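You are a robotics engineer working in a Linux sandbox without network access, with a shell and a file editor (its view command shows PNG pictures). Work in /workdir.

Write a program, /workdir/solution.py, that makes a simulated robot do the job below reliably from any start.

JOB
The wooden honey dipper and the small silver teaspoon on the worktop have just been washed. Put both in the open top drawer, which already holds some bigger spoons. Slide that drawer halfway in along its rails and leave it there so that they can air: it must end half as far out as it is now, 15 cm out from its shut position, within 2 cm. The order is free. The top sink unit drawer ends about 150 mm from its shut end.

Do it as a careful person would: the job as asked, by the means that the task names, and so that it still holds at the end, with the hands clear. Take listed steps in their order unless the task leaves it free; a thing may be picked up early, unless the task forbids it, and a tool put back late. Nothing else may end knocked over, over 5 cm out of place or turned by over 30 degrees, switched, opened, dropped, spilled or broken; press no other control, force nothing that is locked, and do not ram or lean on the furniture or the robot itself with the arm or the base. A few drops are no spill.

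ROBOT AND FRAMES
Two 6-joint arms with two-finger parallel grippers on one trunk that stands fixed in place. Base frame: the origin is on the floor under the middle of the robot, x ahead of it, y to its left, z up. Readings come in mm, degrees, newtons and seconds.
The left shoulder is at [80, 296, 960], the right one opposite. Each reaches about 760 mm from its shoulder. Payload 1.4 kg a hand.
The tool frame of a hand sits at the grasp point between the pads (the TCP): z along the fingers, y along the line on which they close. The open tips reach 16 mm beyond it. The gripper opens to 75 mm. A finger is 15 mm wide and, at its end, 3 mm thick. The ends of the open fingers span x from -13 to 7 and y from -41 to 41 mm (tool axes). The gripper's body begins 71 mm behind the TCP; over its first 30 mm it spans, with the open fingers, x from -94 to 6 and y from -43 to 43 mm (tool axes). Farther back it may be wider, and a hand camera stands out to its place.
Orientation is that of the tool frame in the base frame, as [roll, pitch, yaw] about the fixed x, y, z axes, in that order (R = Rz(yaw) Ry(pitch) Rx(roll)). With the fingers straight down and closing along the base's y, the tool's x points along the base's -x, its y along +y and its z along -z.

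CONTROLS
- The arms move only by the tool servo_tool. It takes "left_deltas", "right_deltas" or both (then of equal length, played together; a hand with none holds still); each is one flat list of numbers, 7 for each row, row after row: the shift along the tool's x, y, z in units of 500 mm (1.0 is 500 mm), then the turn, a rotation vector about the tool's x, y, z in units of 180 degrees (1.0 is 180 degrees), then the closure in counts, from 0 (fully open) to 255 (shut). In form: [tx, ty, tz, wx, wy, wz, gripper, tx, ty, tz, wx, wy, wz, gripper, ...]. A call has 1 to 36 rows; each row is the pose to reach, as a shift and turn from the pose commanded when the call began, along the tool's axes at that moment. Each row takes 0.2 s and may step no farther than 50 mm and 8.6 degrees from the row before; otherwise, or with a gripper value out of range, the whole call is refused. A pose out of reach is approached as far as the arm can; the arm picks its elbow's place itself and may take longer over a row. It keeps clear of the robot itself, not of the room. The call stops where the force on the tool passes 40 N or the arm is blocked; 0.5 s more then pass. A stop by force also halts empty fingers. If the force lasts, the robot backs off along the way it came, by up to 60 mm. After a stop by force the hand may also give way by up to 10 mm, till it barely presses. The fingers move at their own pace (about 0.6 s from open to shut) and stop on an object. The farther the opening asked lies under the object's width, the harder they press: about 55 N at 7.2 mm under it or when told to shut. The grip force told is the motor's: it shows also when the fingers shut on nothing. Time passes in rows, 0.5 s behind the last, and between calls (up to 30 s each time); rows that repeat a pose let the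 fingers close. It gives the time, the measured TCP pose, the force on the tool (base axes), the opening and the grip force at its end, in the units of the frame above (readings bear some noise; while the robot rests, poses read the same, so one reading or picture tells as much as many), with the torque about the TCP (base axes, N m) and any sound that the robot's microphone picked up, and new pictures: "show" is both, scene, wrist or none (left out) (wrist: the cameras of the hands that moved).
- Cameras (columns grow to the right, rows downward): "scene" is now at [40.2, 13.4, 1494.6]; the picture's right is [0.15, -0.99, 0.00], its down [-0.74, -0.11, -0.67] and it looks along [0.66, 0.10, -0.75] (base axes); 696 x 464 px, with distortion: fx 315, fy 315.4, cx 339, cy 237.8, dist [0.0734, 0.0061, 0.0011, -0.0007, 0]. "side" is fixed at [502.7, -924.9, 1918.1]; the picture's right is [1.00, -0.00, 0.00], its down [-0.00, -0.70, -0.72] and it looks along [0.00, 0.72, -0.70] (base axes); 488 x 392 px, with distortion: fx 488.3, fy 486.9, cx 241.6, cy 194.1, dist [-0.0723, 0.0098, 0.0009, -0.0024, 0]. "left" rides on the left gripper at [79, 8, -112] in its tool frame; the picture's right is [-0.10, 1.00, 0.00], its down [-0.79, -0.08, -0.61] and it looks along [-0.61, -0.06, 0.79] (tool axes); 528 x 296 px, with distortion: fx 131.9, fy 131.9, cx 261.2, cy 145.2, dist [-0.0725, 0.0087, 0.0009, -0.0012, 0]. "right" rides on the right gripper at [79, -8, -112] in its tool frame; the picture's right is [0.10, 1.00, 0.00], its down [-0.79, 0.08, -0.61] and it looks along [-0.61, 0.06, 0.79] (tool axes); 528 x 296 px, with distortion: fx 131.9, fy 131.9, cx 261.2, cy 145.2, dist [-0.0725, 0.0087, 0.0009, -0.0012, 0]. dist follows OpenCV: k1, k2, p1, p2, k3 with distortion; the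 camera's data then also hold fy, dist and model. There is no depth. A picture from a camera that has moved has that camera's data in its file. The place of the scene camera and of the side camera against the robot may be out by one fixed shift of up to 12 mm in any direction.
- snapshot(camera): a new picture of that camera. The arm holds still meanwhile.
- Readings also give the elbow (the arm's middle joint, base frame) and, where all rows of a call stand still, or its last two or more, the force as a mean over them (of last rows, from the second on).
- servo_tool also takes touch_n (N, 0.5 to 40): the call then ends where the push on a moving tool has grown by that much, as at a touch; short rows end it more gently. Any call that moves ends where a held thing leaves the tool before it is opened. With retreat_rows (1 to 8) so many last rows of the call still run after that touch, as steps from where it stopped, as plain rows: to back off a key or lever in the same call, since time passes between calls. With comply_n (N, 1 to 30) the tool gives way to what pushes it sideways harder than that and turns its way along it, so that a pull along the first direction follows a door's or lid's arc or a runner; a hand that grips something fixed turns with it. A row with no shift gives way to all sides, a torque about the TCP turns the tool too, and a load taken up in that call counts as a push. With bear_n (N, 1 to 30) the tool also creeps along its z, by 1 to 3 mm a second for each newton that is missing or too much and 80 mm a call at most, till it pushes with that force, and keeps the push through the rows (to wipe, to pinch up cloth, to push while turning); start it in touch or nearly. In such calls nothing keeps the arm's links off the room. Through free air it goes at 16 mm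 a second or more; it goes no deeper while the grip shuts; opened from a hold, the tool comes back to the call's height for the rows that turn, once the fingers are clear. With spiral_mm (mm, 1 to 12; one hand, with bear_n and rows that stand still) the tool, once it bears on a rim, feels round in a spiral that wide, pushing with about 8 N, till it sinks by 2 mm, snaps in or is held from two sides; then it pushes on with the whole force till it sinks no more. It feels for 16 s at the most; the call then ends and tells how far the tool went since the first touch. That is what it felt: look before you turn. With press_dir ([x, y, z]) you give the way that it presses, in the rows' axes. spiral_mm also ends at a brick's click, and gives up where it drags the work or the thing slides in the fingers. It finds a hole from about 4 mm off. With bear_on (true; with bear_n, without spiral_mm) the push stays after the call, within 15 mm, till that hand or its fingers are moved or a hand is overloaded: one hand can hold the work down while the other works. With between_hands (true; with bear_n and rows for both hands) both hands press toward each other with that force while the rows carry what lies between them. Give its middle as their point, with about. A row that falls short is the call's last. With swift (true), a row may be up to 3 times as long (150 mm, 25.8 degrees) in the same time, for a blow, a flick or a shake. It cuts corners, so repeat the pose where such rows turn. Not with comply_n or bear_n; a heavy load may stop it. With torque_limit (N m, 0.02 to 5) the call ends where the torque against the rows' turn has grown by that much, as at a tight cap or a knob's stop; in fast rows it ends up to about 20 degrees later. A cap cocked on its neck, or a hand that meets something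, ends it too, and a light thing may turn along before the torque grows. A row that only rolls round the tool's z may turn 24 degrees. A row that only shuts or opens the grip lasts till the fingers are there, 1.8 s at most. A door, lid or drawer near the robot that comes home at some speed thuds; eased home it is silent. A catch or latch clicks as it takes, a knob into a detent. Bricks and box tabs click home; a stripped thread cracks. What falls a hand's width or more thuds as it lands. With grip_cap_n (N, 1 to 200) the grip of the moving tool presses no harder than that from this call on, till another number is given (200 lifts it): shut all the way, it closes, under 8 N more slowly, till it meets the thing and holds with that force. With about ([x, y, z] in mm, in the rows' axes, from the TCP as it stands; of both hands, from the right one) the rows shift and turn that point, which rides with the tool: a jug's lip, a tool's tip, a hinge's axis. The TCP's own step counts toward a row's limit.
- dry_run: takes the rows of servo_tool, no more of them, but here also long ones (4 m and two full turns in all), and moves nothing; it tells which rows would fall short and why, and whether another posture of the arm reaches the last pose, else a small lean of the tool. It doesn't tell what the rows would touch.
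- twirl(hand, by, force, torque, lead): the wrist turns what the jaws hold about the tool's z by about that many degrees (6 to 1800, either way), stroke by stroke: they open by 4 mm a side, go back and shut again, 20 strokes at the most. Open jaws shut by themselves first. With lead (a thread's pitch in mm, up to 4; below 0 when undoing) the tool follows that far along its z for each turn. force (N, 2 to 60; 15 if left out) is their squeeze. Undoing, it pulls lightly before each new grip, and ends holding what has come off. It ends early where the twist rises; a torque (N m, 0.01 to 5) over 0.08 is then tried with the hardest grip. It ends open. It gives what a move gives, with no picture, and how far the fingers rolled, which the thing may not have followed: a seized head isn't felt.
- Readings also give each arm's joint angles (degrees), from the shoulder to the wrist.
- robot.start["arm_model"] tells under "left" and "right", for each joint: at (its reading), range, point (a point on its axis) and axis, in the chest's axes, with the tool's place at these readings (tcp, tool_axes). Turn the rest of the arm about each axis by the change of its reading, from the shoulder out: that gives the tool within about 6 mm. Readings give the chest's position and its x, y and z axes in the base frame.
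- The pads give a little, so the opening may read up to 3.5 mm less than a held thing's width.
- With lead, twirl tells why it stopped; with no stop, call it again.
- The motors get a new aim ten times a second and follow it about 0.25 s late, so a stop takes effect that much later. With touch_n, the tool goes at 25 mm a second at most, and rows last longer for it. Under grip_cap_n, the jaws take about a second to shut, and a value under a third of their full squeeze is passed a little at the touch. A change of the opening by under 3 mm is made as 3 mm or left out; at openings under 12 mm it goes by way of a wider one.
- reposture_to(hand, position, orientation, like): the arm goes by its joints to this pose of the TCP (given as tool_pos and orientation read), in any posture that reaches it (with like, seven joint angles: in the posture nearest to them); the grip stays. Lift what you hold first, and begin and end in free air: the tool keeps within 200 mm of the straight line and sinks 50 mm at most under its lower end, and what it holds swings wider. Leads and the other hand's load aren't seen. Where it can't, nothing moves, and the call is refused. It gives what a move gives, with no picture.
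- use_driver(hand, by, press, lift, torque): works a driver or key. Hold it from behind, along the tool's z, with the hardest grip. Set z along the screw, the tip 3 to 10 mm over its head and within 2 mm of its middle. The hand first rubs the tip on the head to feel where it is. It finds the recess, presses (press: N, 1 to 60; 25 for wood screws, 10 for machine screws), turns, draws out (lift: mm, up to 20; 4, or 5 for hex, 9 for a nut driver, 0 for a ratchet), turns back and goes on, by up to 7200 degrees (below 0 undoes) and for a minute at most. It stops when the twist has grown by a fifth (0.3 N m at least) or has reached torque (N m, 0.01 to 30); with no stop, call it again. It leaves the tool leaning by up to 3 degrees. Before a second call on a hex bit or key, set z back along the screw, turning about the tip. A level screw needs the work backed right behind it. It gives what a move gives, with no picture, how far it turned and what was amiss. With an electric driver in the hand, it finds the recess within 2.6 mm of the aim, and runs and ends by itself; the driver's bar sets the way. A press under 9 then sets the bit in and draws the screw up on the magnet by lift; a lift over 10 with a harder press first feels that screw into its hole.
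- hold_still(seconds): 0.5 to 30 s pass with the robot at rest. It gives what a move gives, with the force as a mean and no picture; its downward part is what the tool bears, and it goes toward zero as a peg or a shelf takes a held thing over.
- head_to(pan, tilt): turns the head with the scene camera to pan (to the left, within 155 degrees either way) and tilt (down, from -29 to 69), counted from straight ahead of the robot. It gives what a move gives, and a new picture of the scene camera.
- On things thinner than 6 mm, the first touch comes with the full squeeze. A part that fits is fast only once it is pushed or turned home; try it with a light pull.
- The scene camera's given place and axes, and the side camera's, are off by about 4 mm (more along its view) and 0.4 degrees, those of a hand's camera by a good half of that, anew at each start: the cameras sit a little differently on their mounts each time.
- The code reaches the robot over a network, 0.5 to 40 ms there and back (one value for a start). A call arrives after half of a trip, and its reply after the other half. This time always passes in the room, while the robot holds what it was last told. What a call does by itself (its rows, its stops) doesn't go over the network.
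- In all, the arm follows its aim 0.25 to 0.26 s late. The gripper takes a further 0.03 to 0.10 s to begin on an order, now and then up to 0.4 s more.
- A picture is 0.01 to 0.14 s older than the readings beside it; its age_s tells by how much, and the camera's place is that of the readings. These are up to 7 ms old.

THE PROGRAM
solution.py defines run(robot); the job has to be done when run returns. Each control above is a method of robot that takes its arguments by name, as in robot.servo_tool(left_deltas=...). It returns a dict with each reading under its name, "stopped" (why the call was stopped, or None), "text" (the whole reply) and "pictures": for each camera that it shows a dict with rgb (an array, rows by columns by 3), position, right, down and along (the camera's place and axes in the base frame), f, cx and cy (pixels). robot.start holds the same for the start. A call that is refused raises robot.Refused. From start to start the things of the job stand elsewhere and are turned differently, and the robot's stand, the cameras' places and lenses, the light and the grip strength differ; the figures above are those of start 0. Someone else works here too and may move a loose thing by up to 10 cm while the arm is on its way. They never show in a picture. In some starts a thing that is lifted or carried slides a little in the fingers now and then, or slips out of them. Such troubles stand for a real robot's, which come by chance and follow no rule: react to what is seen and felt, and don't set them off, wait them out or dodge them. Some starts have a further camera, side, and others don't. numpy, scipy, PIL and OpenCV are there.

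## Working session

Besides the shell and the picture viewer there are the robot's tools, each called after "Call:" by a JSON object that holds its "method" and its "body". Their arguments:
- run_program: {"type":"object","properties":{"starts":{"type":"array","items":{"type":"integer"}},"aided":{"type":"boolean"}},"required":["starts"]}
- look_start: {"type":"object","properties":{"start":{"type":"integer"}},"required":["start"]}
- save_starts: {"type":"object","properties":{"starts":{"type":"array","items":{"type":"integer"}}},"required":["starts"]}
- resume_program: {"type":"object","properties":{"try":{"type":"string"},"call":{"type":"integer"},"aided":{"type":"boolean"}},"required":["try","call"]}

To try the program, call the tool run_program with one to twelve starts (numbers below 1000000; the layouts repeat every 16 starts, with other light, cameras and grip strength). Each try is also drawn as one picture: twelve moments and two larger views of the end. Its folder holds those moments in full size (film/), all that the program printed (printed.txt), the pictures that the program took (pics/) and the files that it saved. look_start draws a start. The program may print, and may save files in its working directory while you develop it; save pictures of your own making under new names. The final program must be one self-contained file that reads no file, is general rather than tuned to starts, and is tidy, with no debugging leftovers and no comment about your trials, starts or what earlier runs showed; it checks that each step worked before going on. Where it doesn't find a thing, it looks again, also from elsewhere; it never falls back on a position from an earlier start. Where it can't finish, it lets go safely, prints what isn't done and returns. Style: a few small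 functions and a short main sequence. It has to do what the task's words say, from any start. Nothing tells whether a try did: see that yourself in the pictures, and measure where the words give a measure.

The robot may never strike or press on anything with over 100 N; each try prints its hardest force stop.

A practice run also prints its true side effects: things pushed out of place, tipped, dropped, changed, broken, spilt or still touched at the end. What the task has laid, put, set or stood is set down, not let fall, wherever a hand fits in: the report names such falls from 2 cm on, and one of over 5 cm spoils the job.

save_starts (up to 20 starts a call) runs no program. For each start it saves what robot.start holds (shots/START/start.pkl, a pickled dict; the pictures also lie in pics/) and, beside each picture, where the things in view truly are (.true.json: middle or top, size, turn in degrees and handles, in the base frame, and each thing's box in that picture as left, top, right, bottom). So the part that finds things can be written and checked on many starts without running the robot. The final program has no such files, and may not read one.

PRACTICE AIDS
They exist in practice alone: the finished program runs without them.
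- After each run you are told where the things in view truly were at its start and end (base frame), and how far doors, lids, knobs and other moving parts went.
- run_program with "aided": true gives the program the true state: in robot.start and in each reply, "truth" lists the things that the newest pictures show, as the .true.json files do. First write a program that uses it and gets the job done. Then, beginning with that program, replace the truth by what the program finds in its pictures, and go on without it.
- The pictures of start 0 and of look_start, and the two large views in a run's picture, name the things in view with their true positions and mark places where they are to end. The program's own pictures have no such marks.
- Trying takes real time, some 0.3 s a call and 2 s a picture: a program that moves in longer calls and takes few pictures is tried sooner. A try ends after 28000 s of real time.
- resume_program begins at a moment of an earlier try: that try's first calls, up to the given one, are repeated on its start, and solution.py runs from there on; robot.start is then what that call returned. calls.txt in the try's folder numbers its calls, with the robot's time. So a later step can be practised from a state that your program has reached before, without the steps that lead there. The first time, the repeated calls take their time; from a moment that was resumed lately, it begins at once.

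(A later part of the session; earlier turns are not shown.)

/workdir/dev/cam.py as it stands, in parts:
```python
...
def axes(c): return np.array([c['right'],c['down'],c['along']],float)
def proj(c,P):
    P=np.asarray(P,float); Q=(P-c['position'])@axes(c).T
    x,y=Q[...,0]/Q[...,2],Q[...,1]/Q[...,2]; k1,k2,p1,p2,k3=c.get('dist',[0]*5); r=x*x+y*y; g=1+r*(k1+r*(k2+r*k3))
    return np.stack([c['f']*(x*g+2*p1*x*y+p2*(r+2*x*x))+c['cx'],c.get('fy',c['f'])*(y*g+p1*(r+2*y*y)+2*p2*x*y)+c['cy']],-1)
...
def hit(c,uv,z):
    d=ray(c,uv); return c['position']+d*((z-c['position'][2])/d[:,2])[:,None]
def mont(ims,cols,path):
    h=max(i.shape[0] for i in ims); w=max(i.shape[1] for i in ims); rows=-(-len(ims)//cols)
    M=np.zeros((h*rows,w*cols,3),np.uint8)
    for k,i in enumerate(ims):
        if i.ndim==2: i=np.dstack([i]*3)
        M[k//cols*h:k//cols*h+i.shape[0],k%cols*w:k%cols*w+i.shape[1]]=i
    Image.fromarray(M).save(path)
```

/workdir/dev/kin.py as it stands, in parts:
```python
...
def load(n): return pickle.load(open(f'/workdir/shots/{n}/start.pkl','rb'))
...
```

Call:
{"method": "run_program", "body": {"starts": [1,4,8,13], "aided": true}}

```text
start 1: the program ran to its end; ended at 56 s after 35 calls; force stops 0; side effects: none; picture: runs/004_start1/film.png
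truly, at the start (base frame, mm): honey dipper middle [641.0, 187.0, 922.0], turned 115.0 degrees; top sink unit drawer inside top [756.0, -62.0, 768.0], turned -45.0 degrees; teaspoon middle [598.0, 334.0, 917.0], turned 139.0 degrees; top sink unit drawer middle [709.0, -109.0, 787.0], slid to 300.0 (shut 0.0, open 475.0); spoon middle [537.0, 0.0, 776.0], turned 48.0 degrees; spoon middle [587.0, -35.0, 776.0], turned 43.0 degrees
truly, at the end (base frame, mm): honey dipper middle [577.0, 232.0, 922.0], turned 121.0 degrees; top sink unit drawer inside top [756.0, -62.0, 768.0], turned -45.0 degrees; teaspoon middle [598.0, 334.0, 917.0], turned 139.0 degrees; top sink unit drawer middle [709.0, -109.0, 787.0], slid to 300.0 (shut 0.0, open 475.0); spoon middle [537.0, 0.0, 776.0], turned 48.0 degrees; spoon middle [587.0, -35.0, 776.0], turned 43.0 degrees; bar spoon middle [792.0, -170.0, 771.0], turned 44.0 degrees
truly, parts that move: top sink unit drawer slides from 0 (shut) to 475 (open) mm: 300 at the start, 300 to 300 on the way, 300 at the end; spray bottle trigger turns from 0 (shut) to 20 (open) degrees: -0 at the start, -0 to -0 on the way, -0 at the end; second sink unit drawer slides from 0 (shut) to 475 (open) mm: 0 at the start, 0 to 0 on the way, 0 at the end
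34.6  66.3  40.  107.6  12.9] F [-0.9  0.5 -2.2] w 74.9 None
w5 t 35.6 cmd [468.8  65.9 966.3] err [-0.9 -0.5  1.7] rot [-0.3 -0.1 -0.4] q [ 39.4  36.8  62.2  69.3 131.3  74.2] F [-3.7  4.8 -1.7] w 74.9 None
 t 36.5 cmd [468.8  65.9 986.3] err [-1.4  0.9  1.9] rot [-0.4 -0.2 -0.4] q [ 39.4  37.1  57.1  73.9 131.3  74.2] F [-4.1  4.6 -2.2] w 74.9 None
w6 t 38.7 cmd [389.7  99.6 976.7] err [-0.4 -0.7 -2.3] rot [0.5 0.5 0. ] q [32.8 11.  94.8 49.7 99.4 23.7] F [ 2.7 -3.1  0.5] w 74.9 None
 t 39.6 cmd [389.7  99.6 996.7] err [-1.5  0.1 -5.6] rot [0.6 0.7 0.1] q [32.8 10.9 91.  53.8 99.4 23.7] F [-1.6 -0.5 -2.4] w 74.9 None
w7 t 41.1 cmd [546.8  89.7 990.7] err [-3.9 -0.5  3.6] rot [-0.4  0.1 -0.2] q [ 30.3  33.4  65.6  43.6 116.7  19.6] F [ 1.3 -2.   1.4] w 74.9 None
 t 42.1 cmd [ 546.8   89.7 1010.7] err [-2.5 -1.   4.8] rot [-0.8 -0.7 -0.2] q [ 30.3  33.7  60.6  47.4 116.7  19.6] F [-2.8  1.5 -1.9] w 74.9 None
w8 t 43.8 cmd [609.8 168.5 993.8] err [-1.8 -1.8  4.5] rot [-0.3 -0.6 -0.5] q [ 19.5  47.5  40.   59.4 121.5  51. ] F [-11.1   4.6  -5.1] w 74.9 None
 t 44.8 cmd [ 609.8  168.5 1013.8] err [-0.9 -2.1  0.3] rot [-0.2 -0.2 -0.5] q [ 19.5  52.7  26.3  68.3 121.5  51. ] F [-7.4  2.8 -3.5] w 74.9 None
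w9 t 46.9 cmd [650.5 191.4 974.9] err [-0.5 -2.  -5.9] rot [0.2 0.9 0.1] q [11.3 50.6 42.  45.2 91.9 -1.7] F [ 8.1 -1.1  2.4] w 74.9 None
 t 47.9 cmd [650.5 191.4 994.9] err [ 1.2 -2.7  8.4] rot [-0.1 -1.1  0.1] q [11.3 52.1 32.2 51.5 91.9 -1.7] F [-1.5 -0.6 -1.1] w 74.9 None
w10 t 49.6 cmd [ 509.5   35.6 1003.3] err [-1.  -0.2 -6.3] rot [ 0.4  1.1 -0.3] q [ 35.9  30.2  69.7  40.9 109.3   9.4] F [ 5.6 -3.8  2.4] w 74.9 None
 t 50.6 cmd [ 509.5   35.6 1023.3] err [-0.8  0.9 -5.9] rot [ 0.3  0.4 -0.1] q [ 35.9  30.1  65.5  44.6 109.7   9.4] F [-5.9  5.8 -5.2] w 74.9 None
w11 t 51.9 cmd [517.4 120.8 973.8] err [-0.1  1.4 -3.9] rot [0.3 0.7 0.4] q [ 24.7  24.2  83.1  35.3 102.    7. ] F [ 3.8 -1.7  0.3] w 74.9 None
 t 52.9 cmd [517.4 120.8 993.8] err [-0.9  1.3 -8. ] rot [0.5 0.8 0.4] q [ 24.7  24.2  79.4  39.3 102.    7. ] F [ 0.3  0.  -2.1] w 74.9 None
w12 t 54.4 cmd [484.5  71.  969.8] err [1.5 1.7 4. ] rot [-0.2 -0.5  0.5] q [28.7 24.8 79.6 41.2 89.7 -7.9] F [-3.2  1.5  0.2] w 74.9 None
 t 55.3 cmd [484.5  71.  989.8] err [0.6 1.3 2.7] rot [-0.1 -0.3  0.4] q [28.8 24.9 75.1 45.7 89.7 -7.9] F [-4.5  2.8 -3.1] w 74.9 None
w13 t 56.5 cmd [497.7  86.4 965.3] err [ 0.9 -1.1 -5.1] rot [ 0.4  0.6 -0. ] q [25.4 20.6 91.8 26.3 85.9 -7.9] F [ 4.7 -2.9  1.9] w 74.9 None

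start 4: the program ran to its end; ended at 62 s after 34 calls; force stops 0; side effects: none; picture: runs/004_start4/film.png
truly, at the start (base frame, mm): honey dipper middle [590.0, 159.0, 922.0], turned 79.0 degrees; top sink unit drawer inside top [686.0, 9.0, 768.0], turned -45.0 degrees; teaspoon middle [530.0, 330.0, 917.0], turned 85.0 degrees; top sink unit drawer middle [639.0, -38.0, 787.0], slid to 300.0 (shut 0.0, open 475.0); spoon middle [467.0, 71.0, 776.0], turned 48.0 degrees; spoon middle [516.0, 35.0, 776.0], turned 43.0 degrees; bar spoon middle [721.0, -99.0, 771.0], turned 44.0 degrees
truly, at the end (base frame, mm): honey dipper middle [590.0, 159.0, 922.0], turned 79.0 degrees; top sink unit drawer inside top [686.0, 9.0, 768.0], turned -45.0 degrees; teaspoon middle [467.0, 304.0, 917.0], turned 86.0 degrees; top sink unit drawer middle [639.0, -38.0, 787.0], slid to 300.0 (shut 0.0, open 475.0); spoon middle [467.0, 71.0, 776.0], turned 48.0 degrees; spoon middle [516.0, 35.0, 776.0], turned 43.0 degrees; bar spoon middle [721.0, -99.0, 771.0], turned 44.0 degrees
truly, parts that move: top sink unit drawer slides from 0 (shut) to 475 (open) mm: 300 at the start, 300 to 300 on the way, 300 at the end
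14.7  45.7] F [ 3.4 -1.   2.5] w 75.0 None
 t 32.7 cmd [ 344.8  168.3 1013.1] err [-0.1  0.4 -4.6] rot [ 0.2  0.4 -0.3] q [ 32.2  -8.7 109.1  53.  114.7  45.7] F [-0.1  0.7 -2. ] w 75.0 None
w5 t 34.8 cmd [535.8 154.5 970.9] err [-2.1  0.8  0.9] rot [ 0.1 -0.1  0.3] q [15.9 27.6 76.2 41.5 85.6 -4.8] F [-9.5  2.1 -3. ] w 75.0 None
 t 35.7 cmd [535.8 154.5 990.9] err [0.  0.1 1.8] rot [-0.  -0.7  0.3] q [15.9 27.7 71.6 45.4 85.5 -4.8] F [-8.7  1.9 -3.3] w 75.0 None
w6 t 38.3 cmd [376.6 203.9 986.6] err [ 3.1 -0.8 -1.4] rot [-0. -0.  0.] q [ 28.8   1.7 104.8  57.1 127.2  64.8] F [ 3.1 -4.3  0.4] w 75.0 None
 t 39.2 cmd [ 376.6  203.9 1006.6] err [-0.3  0.6 -6.1] rot [ 0.3  0.6 -0.1] q [ 28.8   1.3 101.6  61.2 127.2  64.8] F [ 0.7  0.3 -1.7] w 75.0 None
w7 t 41.3 cmd [386.5 243.4 995.4] err [-0.9  0.4 -0.2] rot [ 0.2 -0.1 -0.2] q [ 6.   4.4 96.3 70.3 97.6 89. ] F [-2.3 -0.8 -1.3] w 75.0 None
 t 42.3 cmd [ 386.5  243.4 1015.4] err [-1.6  0.3 -0.7] rot [ 0.2 -0.1 -0.2] q [ 6.   4.6 91.5 74.8 97.6 89. ] F [-3.9 -0.5 -1.9] w 75.0 None
w8 t 43.8 cmd [388.7 189.6 983. ] err [-1.3  0.4  0.3] rot [-0.4 -0.1  0.7] q [ 19.7  19.2  80.2  81.3 106.8  77.1] F [-3.9  1.3 -1.7] w 75.0 None
w9 t 48.1 cmd [ 328.9  144.9 1002.6] err [ 1.4  1.  -0.5] rot [0.4 0.3 0.4] q [ 24.2  -1.2 101.2  62.7  68.6 -48.7] F [ 2.9 -0.7  0.8] w 75.0 None
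 t 49.0 cmd [ 328.9  144.9 1022.6] err [ 0.1  1.6 -3.3] rot [0.4 0.2 0.3] q [ 24.1  -1.2  97.3  66.6  68.5 -48.7] F [-0.8  1.4 -2.9] w 75.0 None
w10 t 50.6 cmd [ 462.7  244.9 1000.5] err [-4.  -0.4  0.2] rot [ 0.2  0.  -0.3] q [  3.4   8.7  94.1  47.5  69.4 -39.7] F [ 0.4 -0.6  0.8] w 75.0 None
 t 51.5 cmd [ 462.7  244.9 1020.5] err [-1.1 -0.5  0.2] rot [ 0.2 -0.4 -0.2] q [  3.3   9.1  89.2  51.5  69.4 -39.7] F [-5.1 -1.  -4.3] w 75.0 None
w11 t 54.4 cmd [436.3 140.4 974.8] err [-0.8  0.7  2.3] rot [-0.3 -0.3 -0.1] q [20.4 27.  71.  70.9 94.7 45.7] F [ 2.5 -0.2  2.1] w 75.0 None
 t 55.4 cmd [436.3 140.4 994.8] err [-1.   1.2  1.7] rot [-0.3 -0.5 -0.1] q [20.4 27.4 65.9 75.4 94.7 45.7] F [-5.6  3.  -3.6] w 75.0 None
w12 t 56.7 cmd [334.8 161.2 966.2] err [ 0.4 -0.2 -2.4] rot [-0.   0.5 -0.1] q [ 27.9   5.3 101.6  66.2 105.6  66.7] F [ 5.1 -1.8  0.4] w 75.0 None
 t 57.6 cmd [334.8 161.2 986.2] err [-1.1 -0.2 -5.9] rot [ 0.1  0.9 -0.1] q [ 28.    5.3  97.8  70.4 105.6  66.8] F [-0.4  1.5 -3.1] w 75.0 None
w13 t 62.0 cmd [497.3 210.8 977.5] err [-3.9 -0.4  1.3] rot [0.5 0.3 0.2] q [  1.8  25.7  77.3  61.6  49.5 -74.9] F [-4.8 -1.8 -1.6] w 75.0 None

start 8: the program ran to its end; ended at 73 s after 35 calls; force stops 0; side effects: none; picture: runs/004_start8/film.png
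truly, at the start (base frame, mm): honey dipper middle [194.0, 552.0, 922.0], turned -154.0 degrees; top sink unit drawer inside top [479.0, 491.0, 768.0], turned 0.0 degrees; teaspoon middle [94.0, 687.0, 917.0], turned 162.0 degrees; top sink unit drawer middle [479.0, 425.0, 787.0], slid to 300.0 (shut 0.0, open 475.0); spoon middle [340.0, 390.0, 776.0], turned 88.0 degrees; spoon middle [280.0, 380.0, 776.0], turned 93.0 degrees; bar spoon middle [580.0, 440.0, 771.0], turned 89.0 degrees; used mug middle [620.0, 568.0, 957.0], turned 90.0 degrees; measuring cup middle [670.0, 620.0, 793.0], turned 95.0 degrees
truly, at the end (base frame, mm): honey dipper middle [194.0, 552.0, 922.0], turned -154.0 degrees; top sink unit drawer inside top [479.0, 491.0, 768.0], turned 0.0 degrees; teaspoon middle [94.0, 687.0, 917.0], turned 162.0 degrees; top sink unit drawer middle [479.0, 425.0, 787.0], slid to 300.0 (shut 0.0, open 475.0); spoon middle [280.0, 380.0, 776.0], turned 93.0 degrees; spoon middle [340.0, 390.0, 776.0], turned 88.0 degrees
truly, parts that move: top sink unit drawer slides from 0 (shut) to 475 (open) mm: 300 at the start, 300 to 300 on the way, 300 at the end; spray bottle trigger turns from 0 (shut) to 20 (open) degrees: -0 at the start, -0 to -0 on the way, -0 at the end; second sink unit drawer slides from 0 (shut) to 475 (open) mm: 0 at the start, 0 to 0 on the way, 0 at the end
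 w 75.0 None
 t 36.3 cmd [ 415.6  472.7 1017.8] err [-1.5  0.1 -7.3] rot [-0.1 -0.4 -0.2] q [-32.7  25.6  66.3  82.2  88.4  71.3] F [-4.3 -2.  -3.6] w 75.0 None
w5 t 41.4 cmd [414.  396.8 970.8] err [ 0.4  2.7 -0.2] rot [ 0.8 -0.7  0.4] q [-27.5  26.   77.8  83.9  49.2 -93.5] F [0.1 1.  2.6] w 75.0 None
w6 t 43.9 cmd [ 271.6  538.4 1001.9] err [ 2.1 -1.1 -4.1] rot [-0.1  0.1 -0.8] q [-60.4 -11.7 117.6  43.9  54.1 -54.6] F [1.9 2.5 0.6] w 75.0 None
 t 44.8 cmd [ 271.6  538.4 1021.9] err [-0.2 -1.  -9.2] rot [-0.2  0.1 -0.4] q [-60.8 -12.1 114.5  47.4  54.1 -54.5] F [ 0.6 -0.1 -1.7] w 75.0 None
w7 t 47.3 cmd [341.8 499.  974.7] err [-2.9 -0.8 -4.9] rot [ 0.  -0.1 -0.3] q [-35.7  -3.8 113.4  39.7  95.6  24.6] F [-2.2  0.1 -0.1] w 75.0 None
 t 48.2 cmd [341.8 499.  994.7] err [-2.  -0.5 -8.2] rot [ 0.  -0.1 -0.3] q [-35.7  -3.9 109.7  43.5  95.6  24.6] F [-2.   0.1 -2.1] w 75.0 None
w8 t 51.0 cmd [210.7 547.3 971.5] err [ 0.8 -1.2 -5. ] rot [ 0.1 -0.4 -0.4] q [-62.   -1.5 108.3  64.2  97.8  69.9] F [-0.2 -2.1 -1.9] w 75.0 None
 t 51.9 cmd [210.7 547.3 991.5] err [ 0.4 -0.8 -5.9] rot [-0.  -0.5 -0.3] q [-62.1  -1.4 103.9  68.6  97.8  70. ] F [-0.9 -2.  -1.3] w 75.0 None
w9 t 54.8 cmd [293.9 529.  983.2] err [-2.1  0.1 -3.3] rot [ 0.3 -0.2  0.5] q [-42.3  18.4  82.8  75.7  97.5  11. ] F [-3.9 -2.5 -2.5] w 75.0 None
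 t 55.7 cmd [ 293.9  529.  1003.2] err [-2.2 -0.3 -3.5] rot [ 0.3 -0.3  0.5] q [-42.3  18.7  77.8  80.2  97.5  11. ] F [-1.9 -0.6  0.1] w 75.0 None
w10 t 58.6 cmd [132.9 536.2 978.7] err [ 2.1 -0.6 -5.5] rot [-0.6 -0.2 -0.6] q [-60.3 -10.1 116.   67.5 121.9  75. ] F [2.1 1.1 1.1] w 75.0 None
 t 59.5 cmd [132.9 536.2 998.7] err [ 1.5 -0.5 -8.5] rot [-0.5 -0.3 -0.3] q [-60.4 -10.3 112.3  71.2 121.9  75.1] F [ 2.4  2.7 -0.5] w 75.0 None
w11 t 64.7 cmd [260.7 587.5 979.1] err [-1.5 -2.6 -4.7] rot [-0.3  0.2  0.1] q [-64.9   9.9  96.5  66.1  55.1 -82.5] F [ 0.4 -3.8 -1.4] w 75.0 None
 t 65.6 cmd [260.7 587.5 999.1] err [-0.5 -0.8 -4.7] rot [ 0.2 -0.1  0.2] q [-64.9   9.9  92.1  70.1  55.1 -82.4] F [ 0.  -3.7 -1.2] w 75.0 None
w12 t 69.5 cmd [315.7 420.2 982.3] err [-0.2  1.2 -4.9] rot [-0.5 -0.2 -0.4] q [-36.9  -0.8 107.   66.4  83.6  60. ] F [1.9 2.7 1.8] w 75.0 None
 t 70.4 cmd [ 315.7  420.2 1002.3] err [-0.9  0.4 -8.2] rot [-0.7 -0.  -0.4] q [-36.8  -0.9 103.3  70.3  83.6  60.1] F [-1.   0.  -2.7] w 75.0 None
w13 t 72.7 cmd [166.  516.9 974.6] err [-0.1 -0.  -5. ] rot [-0.3  0.4  0. ] q [-71.8 -21.3 125.8  50.4  74.  -17.5] F [1.8 1.4 1.6] w 75.0 None

start 13: the program ran to its end; ended at 76 s after 38 calls; force stops 0; side effects: none; picture: runs/004_start13/film.png
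truly, at the start (base frame, mm): honey dipper middle [350.0, 562.0, 922.0], turned -122.0 degrees; top sink unit drawer inside top [479.0, 491.0, 768.0], turned 0.0 degrees; teaspoon middle [69.0, 593.0, 917.0], turned 64.0 degrees; top sink unit drawer middle [479.0, 425.0, 787.0], slid to 300.0 (shut 0.0, open 475.0); spoon middle [280.0, 380.0, 776.0], turned 93.0 degrees; spoon middle [340.0, 390.0, 776.0], turned 88.0 degrees
truly, at the end (base frame, mm): honey dipper middle [350.0, 562.0, 922.0], turned -122.0 degrees; top sink unit drawer inside top [479.0, 491.0, 768.0], turned 0.0 degrees; teaspoon middle [69.0, 593.0, 917.0], turned 64.0 degrees; top sink unit drawer middle [479.0, 425.0, 787.0], slid to 300.0 (shut 0.0, open 475.0); spoon middle [340.0, 390.0, 776.0], turned 88.0 degrees; spoon middle [280.0, 380.0, 776.0], turned 93.0 degrees; dish rack middle [583.0, 828.0, 973.0], turned 0.0 degrees; bar spoon middle [580.0, 440.0, 771.0], turned 89.0 degrees; used mug middle [713.0, 568.0, 957.0], turned 90.0 degrees; measuring cup middle [670.0, 620.0, 793.0], turned 95.0 degrees; second sink unit drawer middle [479.0, 725.0, 641.0], slid to 0.0 (shut 0.0, open 475.0); spray bottle middle [264.0, 978.0, 1045.0], turned 0.0 degrees; spray bottle trigger middle [227.0, 978.0, 1135.0], turned to -0.0 degrees (shut 0.0, open 20.0)
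truly, parts that move: top sink unit drawer slides from 0 (shut) to 475 (open) mm: 300 at the start, 300 to 300 on the way, 300 at the end; second sink unit drawer slides from 0 (shut) to 475 (open) mm: 0 at the start, 0 to 0 on the way, 0 at the end; spray bottle trigger turns from 0 (shut) to 20 (open) degrees: -0 at the start, -0 to -0 on the way, -0 at the end
75.2 None
w5 t 45.4 cmd [225.1 649.4 973. ] err [-0.9  0.4  0.4] rot [ 0.4 -0.1  0. ] q [-61.2  22.   78.9  75.3  83.4 -88.7] F [-1.3 -3.  -1.6] w 75.2 None
 t 46.3 cmd [225.1 649.4 993. ] err [-0.4 -0.1  0.5] rot [ 0.4 -0.1  0. ] q [-61.1  22.3  73.9  80.   83.4 -88.7] F [-2.4 -4.7 -2.3] w 75.2 None
w6 t 50.0 cmd [ 287.4  400.  1003.9] err [ 1.3  0.8 -1.1] rot [-0.2  0.   0.1] q [-34.2  -0.3 100.2  79.1  85.8  49.9] F [2.2 2.1 1.1] w 75.2 None
 t 51.0 cmd [ 287.4  400.  1023.9] err [ 0.5 -1.  -0.8] rot [-0.2  0.   0.1] q [-34.1  -0.2  95.5  83.7  85.9  50. ] F [-2.9 -0.3 -2.4] w 75.2 None
w7 t 53.5 cmd [ 318.6  628.4 1001.5] err [ 0.8 -1.5  2.1] rot [ 0.2  0.  -0.6] q [-59.4  26.5  67.6  79.7  85.4  91.7] F [-2.4 -5.8 -2.3] w 75.2 None
 t 54.5 cmd [ 318.6  628.4 1021.5] err [ 1.7 -0.7  2.3] rot [ 0.3 -0.  -0.5] q [-59.3  27.8  61.   84.8  85.4  91.9] F [-3.7 -6.  -4. ] w 75.2 None
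w8 t 59.2 cmd [271.7 503.8 994.6] err [-0.4  1.3 -0.3] rot [-0.3  0.5  0.4] q [-60.7 -10.6 116.6  50.6  49.7 -44.2] F [1.1 3.  1.6] w 75.2 None
 t 60.1 cmd [ 271.7  503.8 1014.6] err [-0.4  1.1 -5.1] rot [-0.5  0.7  0.3] q [-60.7 -10.5 113.   54.4  49.7 -44.3] F [ 1.1 -0.2 -2.1] w 75.2 None
w9 t 61.9 cmd [232.8 509.3 972.5] err [-0.9  1.  -0.1] rot [-0.1  0.  -0.3] q [-47.6 -18.7 124.4  44.7  89.1 -23.3] F [-2.4  1.  -0.6] w 75.2 None
 t 62.8 cmd [232.8 509.3 992.5] err [-0.9 -0.5 -2.8] rot [-0.4  0.1 -0.1] q [-47.4 -18.6 120.3  49.   89.2 -22.8] F [-1.8 -0.2 -2.6] w 75.2 None
w10 t 64.3 cmd [223.  497.2 999.7] err [-0.6 -1.3 -1.3] rot [0.  0.3 0.3] q [-59.8 -15.5 114.9  62.4  63.8 -53.8] F [2.7 0.7 1.7] w 75.2 None
 t 65.3 cmd [ 223.   497.2 1019.7] err [-0.9 -0.8 -1.6] rot [-0.1  0.2 -0. ] q [-60.  -14.7 109.8  67.   63.5 -54.3] F [-0.3 -3.7 -2. ] w 75.2 None
w11 t 67.0 cmd [191.5 647.2 970. ] err [-0.2 -4.   1.1] rot [-0.1  0.  -0.3] q [-67.1   5.7 101.9  47.2  86.  -33.3] F [-2.7 -5.5 -3.2] w 75.2 None
 t 68.0 cmd [191.5 647.2 990. ] err [ 0.1 -2.8 -1. ] rot [ 0.  -0.1 -0.2] q [-67.1   5.8  97.9  51.1  86.  -33.3] F [-1.4 -3.2 -1.1] w 75.2 None
w12 t 70.7 cmd [322.9 509.4 983.9] err [ 0.7  1.6 -1.4] rot [-0.1 -0.  -0.2] q [-34.1   3.3 101.1  59.9 112.7  66.5] F [1.3 1.6 2. ] w 75.2 None
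 t 71.6 cmd [ 322.9  509.4 1003.9] err [-1.3 -0.2 -4.4] rot [-0.4  0.4 -0.3] q [-34.1   3.3  97.   64.4 112.7  66.6] F [-1.   0.7 -1.7] w 75.2 None
w13 t 76.0 cmd [353.2 604.3 998. ] err [-0.8 -2.1  2.7] rot [0.4 0.2 0.2] q [-55.4  31.9  60.9  83.   51.8 -77.5] F [-2.  -4.9 -1.8] w 75.2 None
```

```bash
cd /workdir; cat > /tmp/a.py <<'E'
import sys;sys.path.insert(0,'/workdir/dev')
from cam import *
ims=[]
for n,tags in ((1,['s1']),(4,['s2']),(8,['s1','s4']),(13,['s2','s3'])):
    L=dict(pickle.load(open(f'/workdir/runs/004_start{n}/log.pkl','rb')))
    for t in tags:
        c=L[t]['pictures']['scene']; ims.append(c['rgb']); print(n,t,c['position'],c['f'])
mont(ims,2,'/workdir/view/z.png')
E
python3 /tmp/a.py
```

```text
1 s1 [  47.    -0.  1503.7] 339.3
4 s2 [  33.   -27.5 1489.5] 264.0
8 s1 [   9.9   70.9 1499.1] 331.7
8 s4 [  -5.7   83.9 1503.8] 331.7
13 s2 [  29.5   36.3 1489.7] 334.0
13 s3 [ -20.5   89.9 1504.5] 334.0
```

View /workdir/view/z.png

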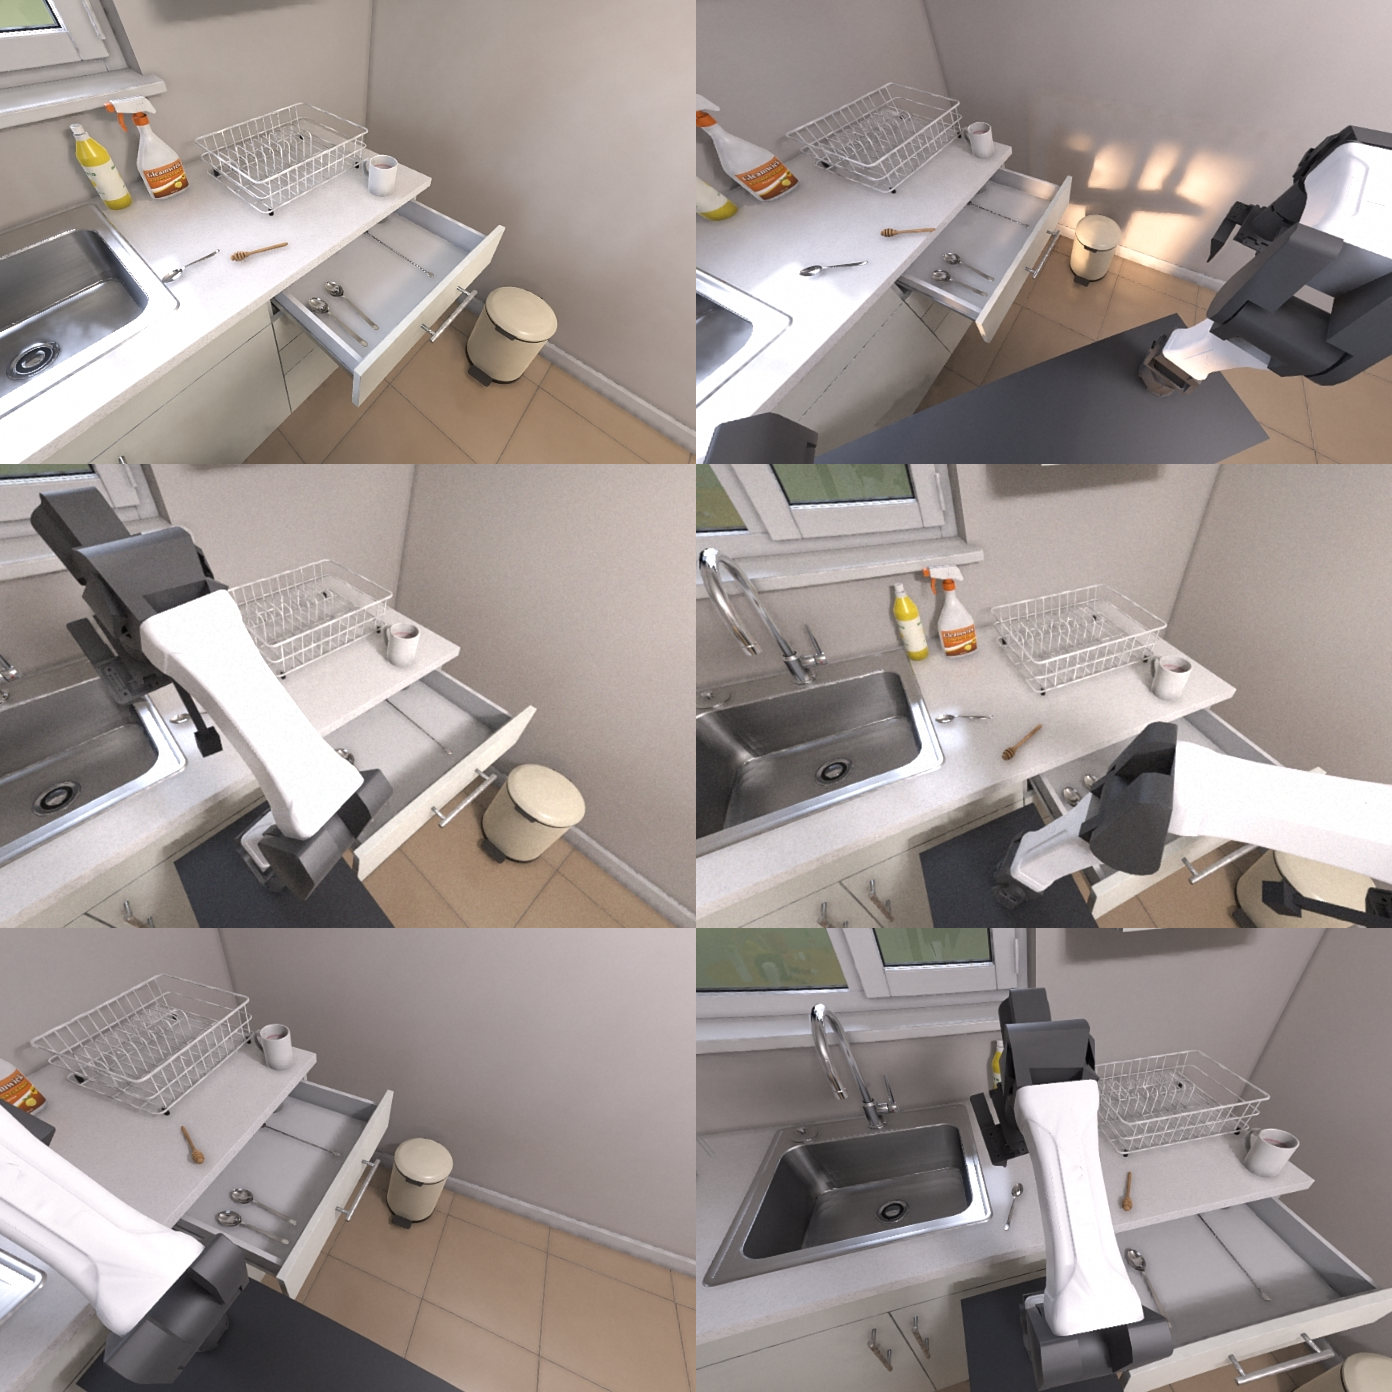

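```bash
cd /workdir; cat > /tmp/a.py <<'E'
import sys;sys.path.insert(0,'/workdir/dev')
from cam import *
L=dict(pickle.load(open(f'/workdir/runs/004_start1/log.pkl','rb')))
c=L['s1']['pictures']['scene']
im=cv2.resize(c['rgb'][160:420,240:530],None,fx=4,fy=4,interpolation=cv2.INTER_CUBIC)
mont([im],1,'/workdir/view/z.png')
E
python3 /tmp/a.py
```

```text
(no output)
```

View /workdir/view/z.png

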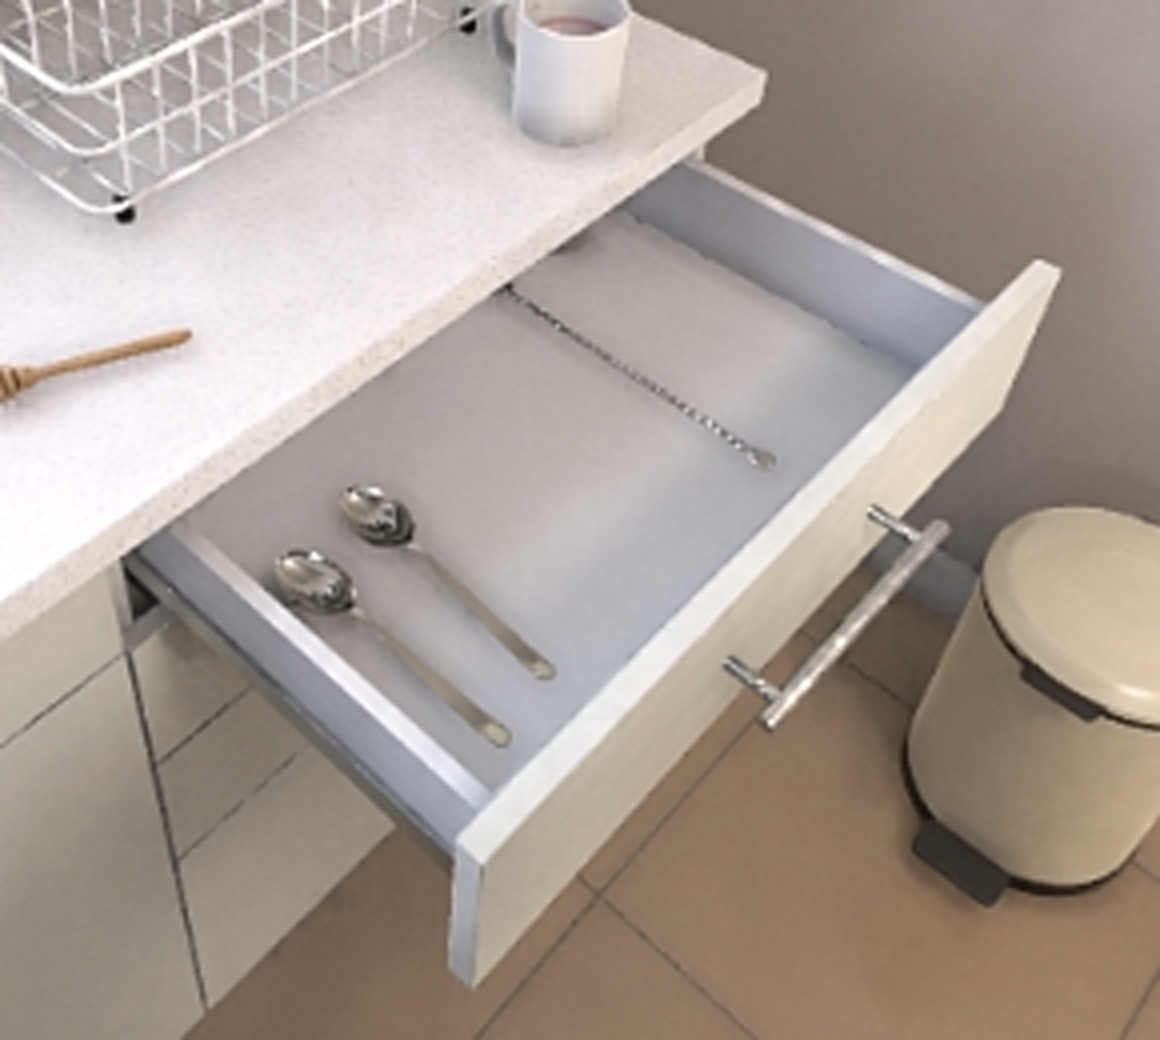

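```bash
cd /workdir; cat >> dev/cam.py <<'E'
from scipy.spatial.transform import Rotation as Rot
def kframe(truth):
    T={t['name']:t for t in truth}
    O=np.array(T['top sink unit drawer']['handles'][0]); O[2]=0
    a=np.array(T['top sink unit drawer']['axis']); yaw=round(np.degrees(np.arctan2(-a[1],-a[0]))-90)
    O=O-(T['top sink unit drawer']['now']-300)*a/np.linalg.norm(a)
    return O,Rot.from_euler('z',yaw,degrees=True).as_matrix()
def inK(c,O,K):
    d=dict(c); d['position']=K.T@(c['position']-O)
    for k in('right','down','along'): d[k]=K.T@c[k]
    return d
E
cat > /tmp/a.py <<'E'
import sys;sys.path.insert(0,'/workdir/dev')
from cam import *
np.set_printoptions(precision=1,suppress=True,linewidth=170)
L=dict(pickle.load(open(f'/workdir/runs/004_start1/log.pkl','rb')))
O,K=kframe(L['start']['truth'])
c=inK(L['s1']['pictures']['scene'],O,K); print(c['position'])
px=lambda x,y:[(x+.5)/4-.5+240,(y+.5)/4-.5+160]
for nm,p,zs in [('top corner',(766,72),[910]),('edge',(0,606),[910]),('under',(762,102),[880,870]),('under2',(0,642),[880,870]),
  ('front TLo',(483,863),[877,867]),('front TLi',(457,841),[877,867]),('front TRo',(1060,270),[877,867]),('front TRi',(1037,260),[877,867]),
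  ('front BL',(471,988),[735,725]),('front BR',(1003,408),[735,725]),('hL',(768,722),[805]),('hR',(945,527),[805]),
  ('sideL in',(492,793),[840,830,850]),('sideL out',(475,812),[840,830,850]),('sideL in2',(180,522),[840,830,850]),('sideR out',(985,303),[840,830,850]),('sideR in',(978,312),[840,830,850]),('floorR',(915,372),[767]),('floorR2',(625,210),[767]),
  ('gap',(123,655),[735,725])]:
    print(nm,*[hit(c,px(*p),z)[0] for z in zs])
for p in [(179,305),(96,199),(0,415),(365,132)]: print(p,hit(c,p,910))
E
python3 /tmp/a.py
```

```text
[-545.2 -146.4 1503.7]
top corner [321.8 305.3 910. ]
edge [-392.1  298.9  910. ]
under [325.7 305.1 880. ] [339.6 312.4 870. ]
under2 [-396.9  301.7  880. ] [-394.5  308.8  870. ]
front TLo [-303.    38.9  877. ] [-299.1   41.8  867. ]
front TLi [-304.    54.7  877. ] [-300.1   57.9  867. ]
front TRo [296.7  42.8 877. ] [310.1  45.8 867. ]
front TRi [295.9  58.8 877. ] [309.3  62.  867. ]
front BL [-302.6   40.2  735. ] [-299.4   42.6  725. ]
front BR [301.6  41.6 735. ] [312.6  44.1 725. ]
hL [-99.7   1.1 805. ]
hR [ 99.7   0.3 805. ]
sideL in [-258.3   71.1  840. ] [-254.    74.4  830. ] [-262.6   67.8  850. ]
sideL out [-272.1   70.4  840. ] [-268.    73.7  830. ] [-276.2   67.1  850. ]
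sideL in2 [-262.7  326.1  840. ] [-258.4  333.2  830. ] [-267.  319.  850.]
sideR out [274.5  74.4 840. ] [286.9  77.7 830. ] [262.2  71.1 850. ]
sideR in [262.1  73.2 840. ] [274.3  76.5 830. ] [250.   69.9 850. ]
floorR [255.1  97.6 767. ]
floorR2 [258.5 376.  767. ]
gap [-312.1  340.3  735. ] [-309.1  346.7  725. ]
(179, 305) [[-471.   402.2  910. ]]
(96, 199) [[-458.5  915.7  910. ]]
(0, 415) [[-750.6  397.6  910. ]]
(365, 132) [[415.5 671.2 910. ]]
```

```bash
cd /workdir; cat > dev/edge.py <<'E'
import sys;sys.path.insert(0,'/workdir/dev')
from cam import *
from scipy.ndimage import map_coordinates
from scipy.optimize import least_squares
G0=dict(fw=298.5,fo=41,fi=59,ft=877,fb=735,si=258,so=273,st=843,fl=767,we=308,wr=320,wb=880,ku=-465,kv=395,ku2=-500,kv2=430,kz=912,lu=-300,wall=925)
def segs(g,d=0):
    S=[];a=lambda n,p,q:S.append((n,np.array(p,float),np.array(q,float)))
    fw,fo,fi,ft,fb=g['fw'],g['fo']+d,g['fi']+d,g['ft'],g['fb']
    a('fo',[-fw,fo,ft],[fw,fo,ft]);a('fi',[-fw,fi,ft],[fw,fi,ft]);a('fb',[-fw,fo,fb],[fw,fo,fb])
    for s in(-1,1):
        a('fe',[s*fw,fo,fb],[s*fw,fo,ft]);a('fe2',[s*fw,fi,fb],[s*fw,fi,ft])
        a('si',[s*g['si'],fi,g['st']],[s*g['si'],400,g['st']]);a('so',[s*g['so'],fi,g['st']],[s*g['so'],400,g['st']])
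    a('fl',[g['si'],fi,g['fl']],[g['si'],400,g['fl']])
    a('we',[-1000,g['we'],910],[g['wr'],g['we'],910]);a('wb',[-1000,g['we'],g['wb']],[g['wr'],g['we'],g['wb']])
    a('wr',[g['wr'],g['we'],910],[g['wr'],520,910])
    a('ku',[g['ku'],g['kv']+25,g['kz']],[g['ku'],880,g['kz']]);a('kv',[g['ku']-25,g['kv'],g['kz']],[-980,g['kv'],g['kz']])
    a('ku2',[g['ku2'],g['kv2']+60,g['kz']],[g['ku2'],750,g['kz']]);a('kv2',[g['ku2']-60,g['kv2'],g['kz']],[-900,g['kv2'],g['kz']])
    a('wall',[-450,g['wall'],910],[-100,g['wall'],910])
    return S
def boxes(g,d=0):
    return np.array([[[-1500,g['we'],g['wb']],[g['wr'],930,910]],[[-g['fw'],g['fo']+d,g['fb']],[g['fw'],g['fi']+d,g['ft']]],
      [[-g['so'],g['fi']+d,755],[-g['si'],600,g['st']]],[[g['si'],g['fi']+d,755],[g['so'],600,g['st']]],[[-g['so'],g['fi']+d,750],[g['so'],600,g['fl']]]],float)
def visible(C,P,B):
    D=P-C; ok=np.ones(len(P),bool)
    for lo,hi in B:
        t0=(lo+1-C)/D;t1=(hi-1-C)/D
        a=np.minimum(t0,t1).max(1);b=np.maximum(t0,t1).min(1)
        ok&=~((a<b)&(a<1)&(b>0))
    return ok
def draw(c,g,d=0,k=2):
    im=cv2.resize(np.ascontiguousarray(c['rgb']),None,fx=k,fy=k,interpolation=cv2.INTER_CUBIC)
    for n,p,q in segs(g,d):
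        P=p+(q-p)*np.linspace(0,1,int(np.linalg.norm(q-p)/12))[:,None]
        Q=(P-c['position'])@axes(c).T
        ok=visible(c['position'],P,boxes(g,d))&(Q[:,2]>0.4*np.linalg.norm(Q,axis=1))
        for x,y in (proj(c,P[ok])+.5)*k-.5: cv2.circle(im,(int(round(x)),int(round(y))),1,(255,0,0),-1)
    return im
E
cat > /tmp/a.py <<'E'
import sys;sys.path.insert(0,'/workdir/dev')
from edge import *
ims=[]
for n,t in((1,'s1'),(8,'s4')):
    L=dict(pickle.load(open(f'/workdir/runs/004_start{n}/log.pkl','rb')))
    O,K=kframe(L['start']['truth'])
    c=inK(L[t]['pictures']['scene'],O,K); ims.append(draw(c,G0)[250:,:1200])
mont(ims,1,'/workdir/view/z.png')
E
python3 /tmp/a.py
```

```text
(no output)
```

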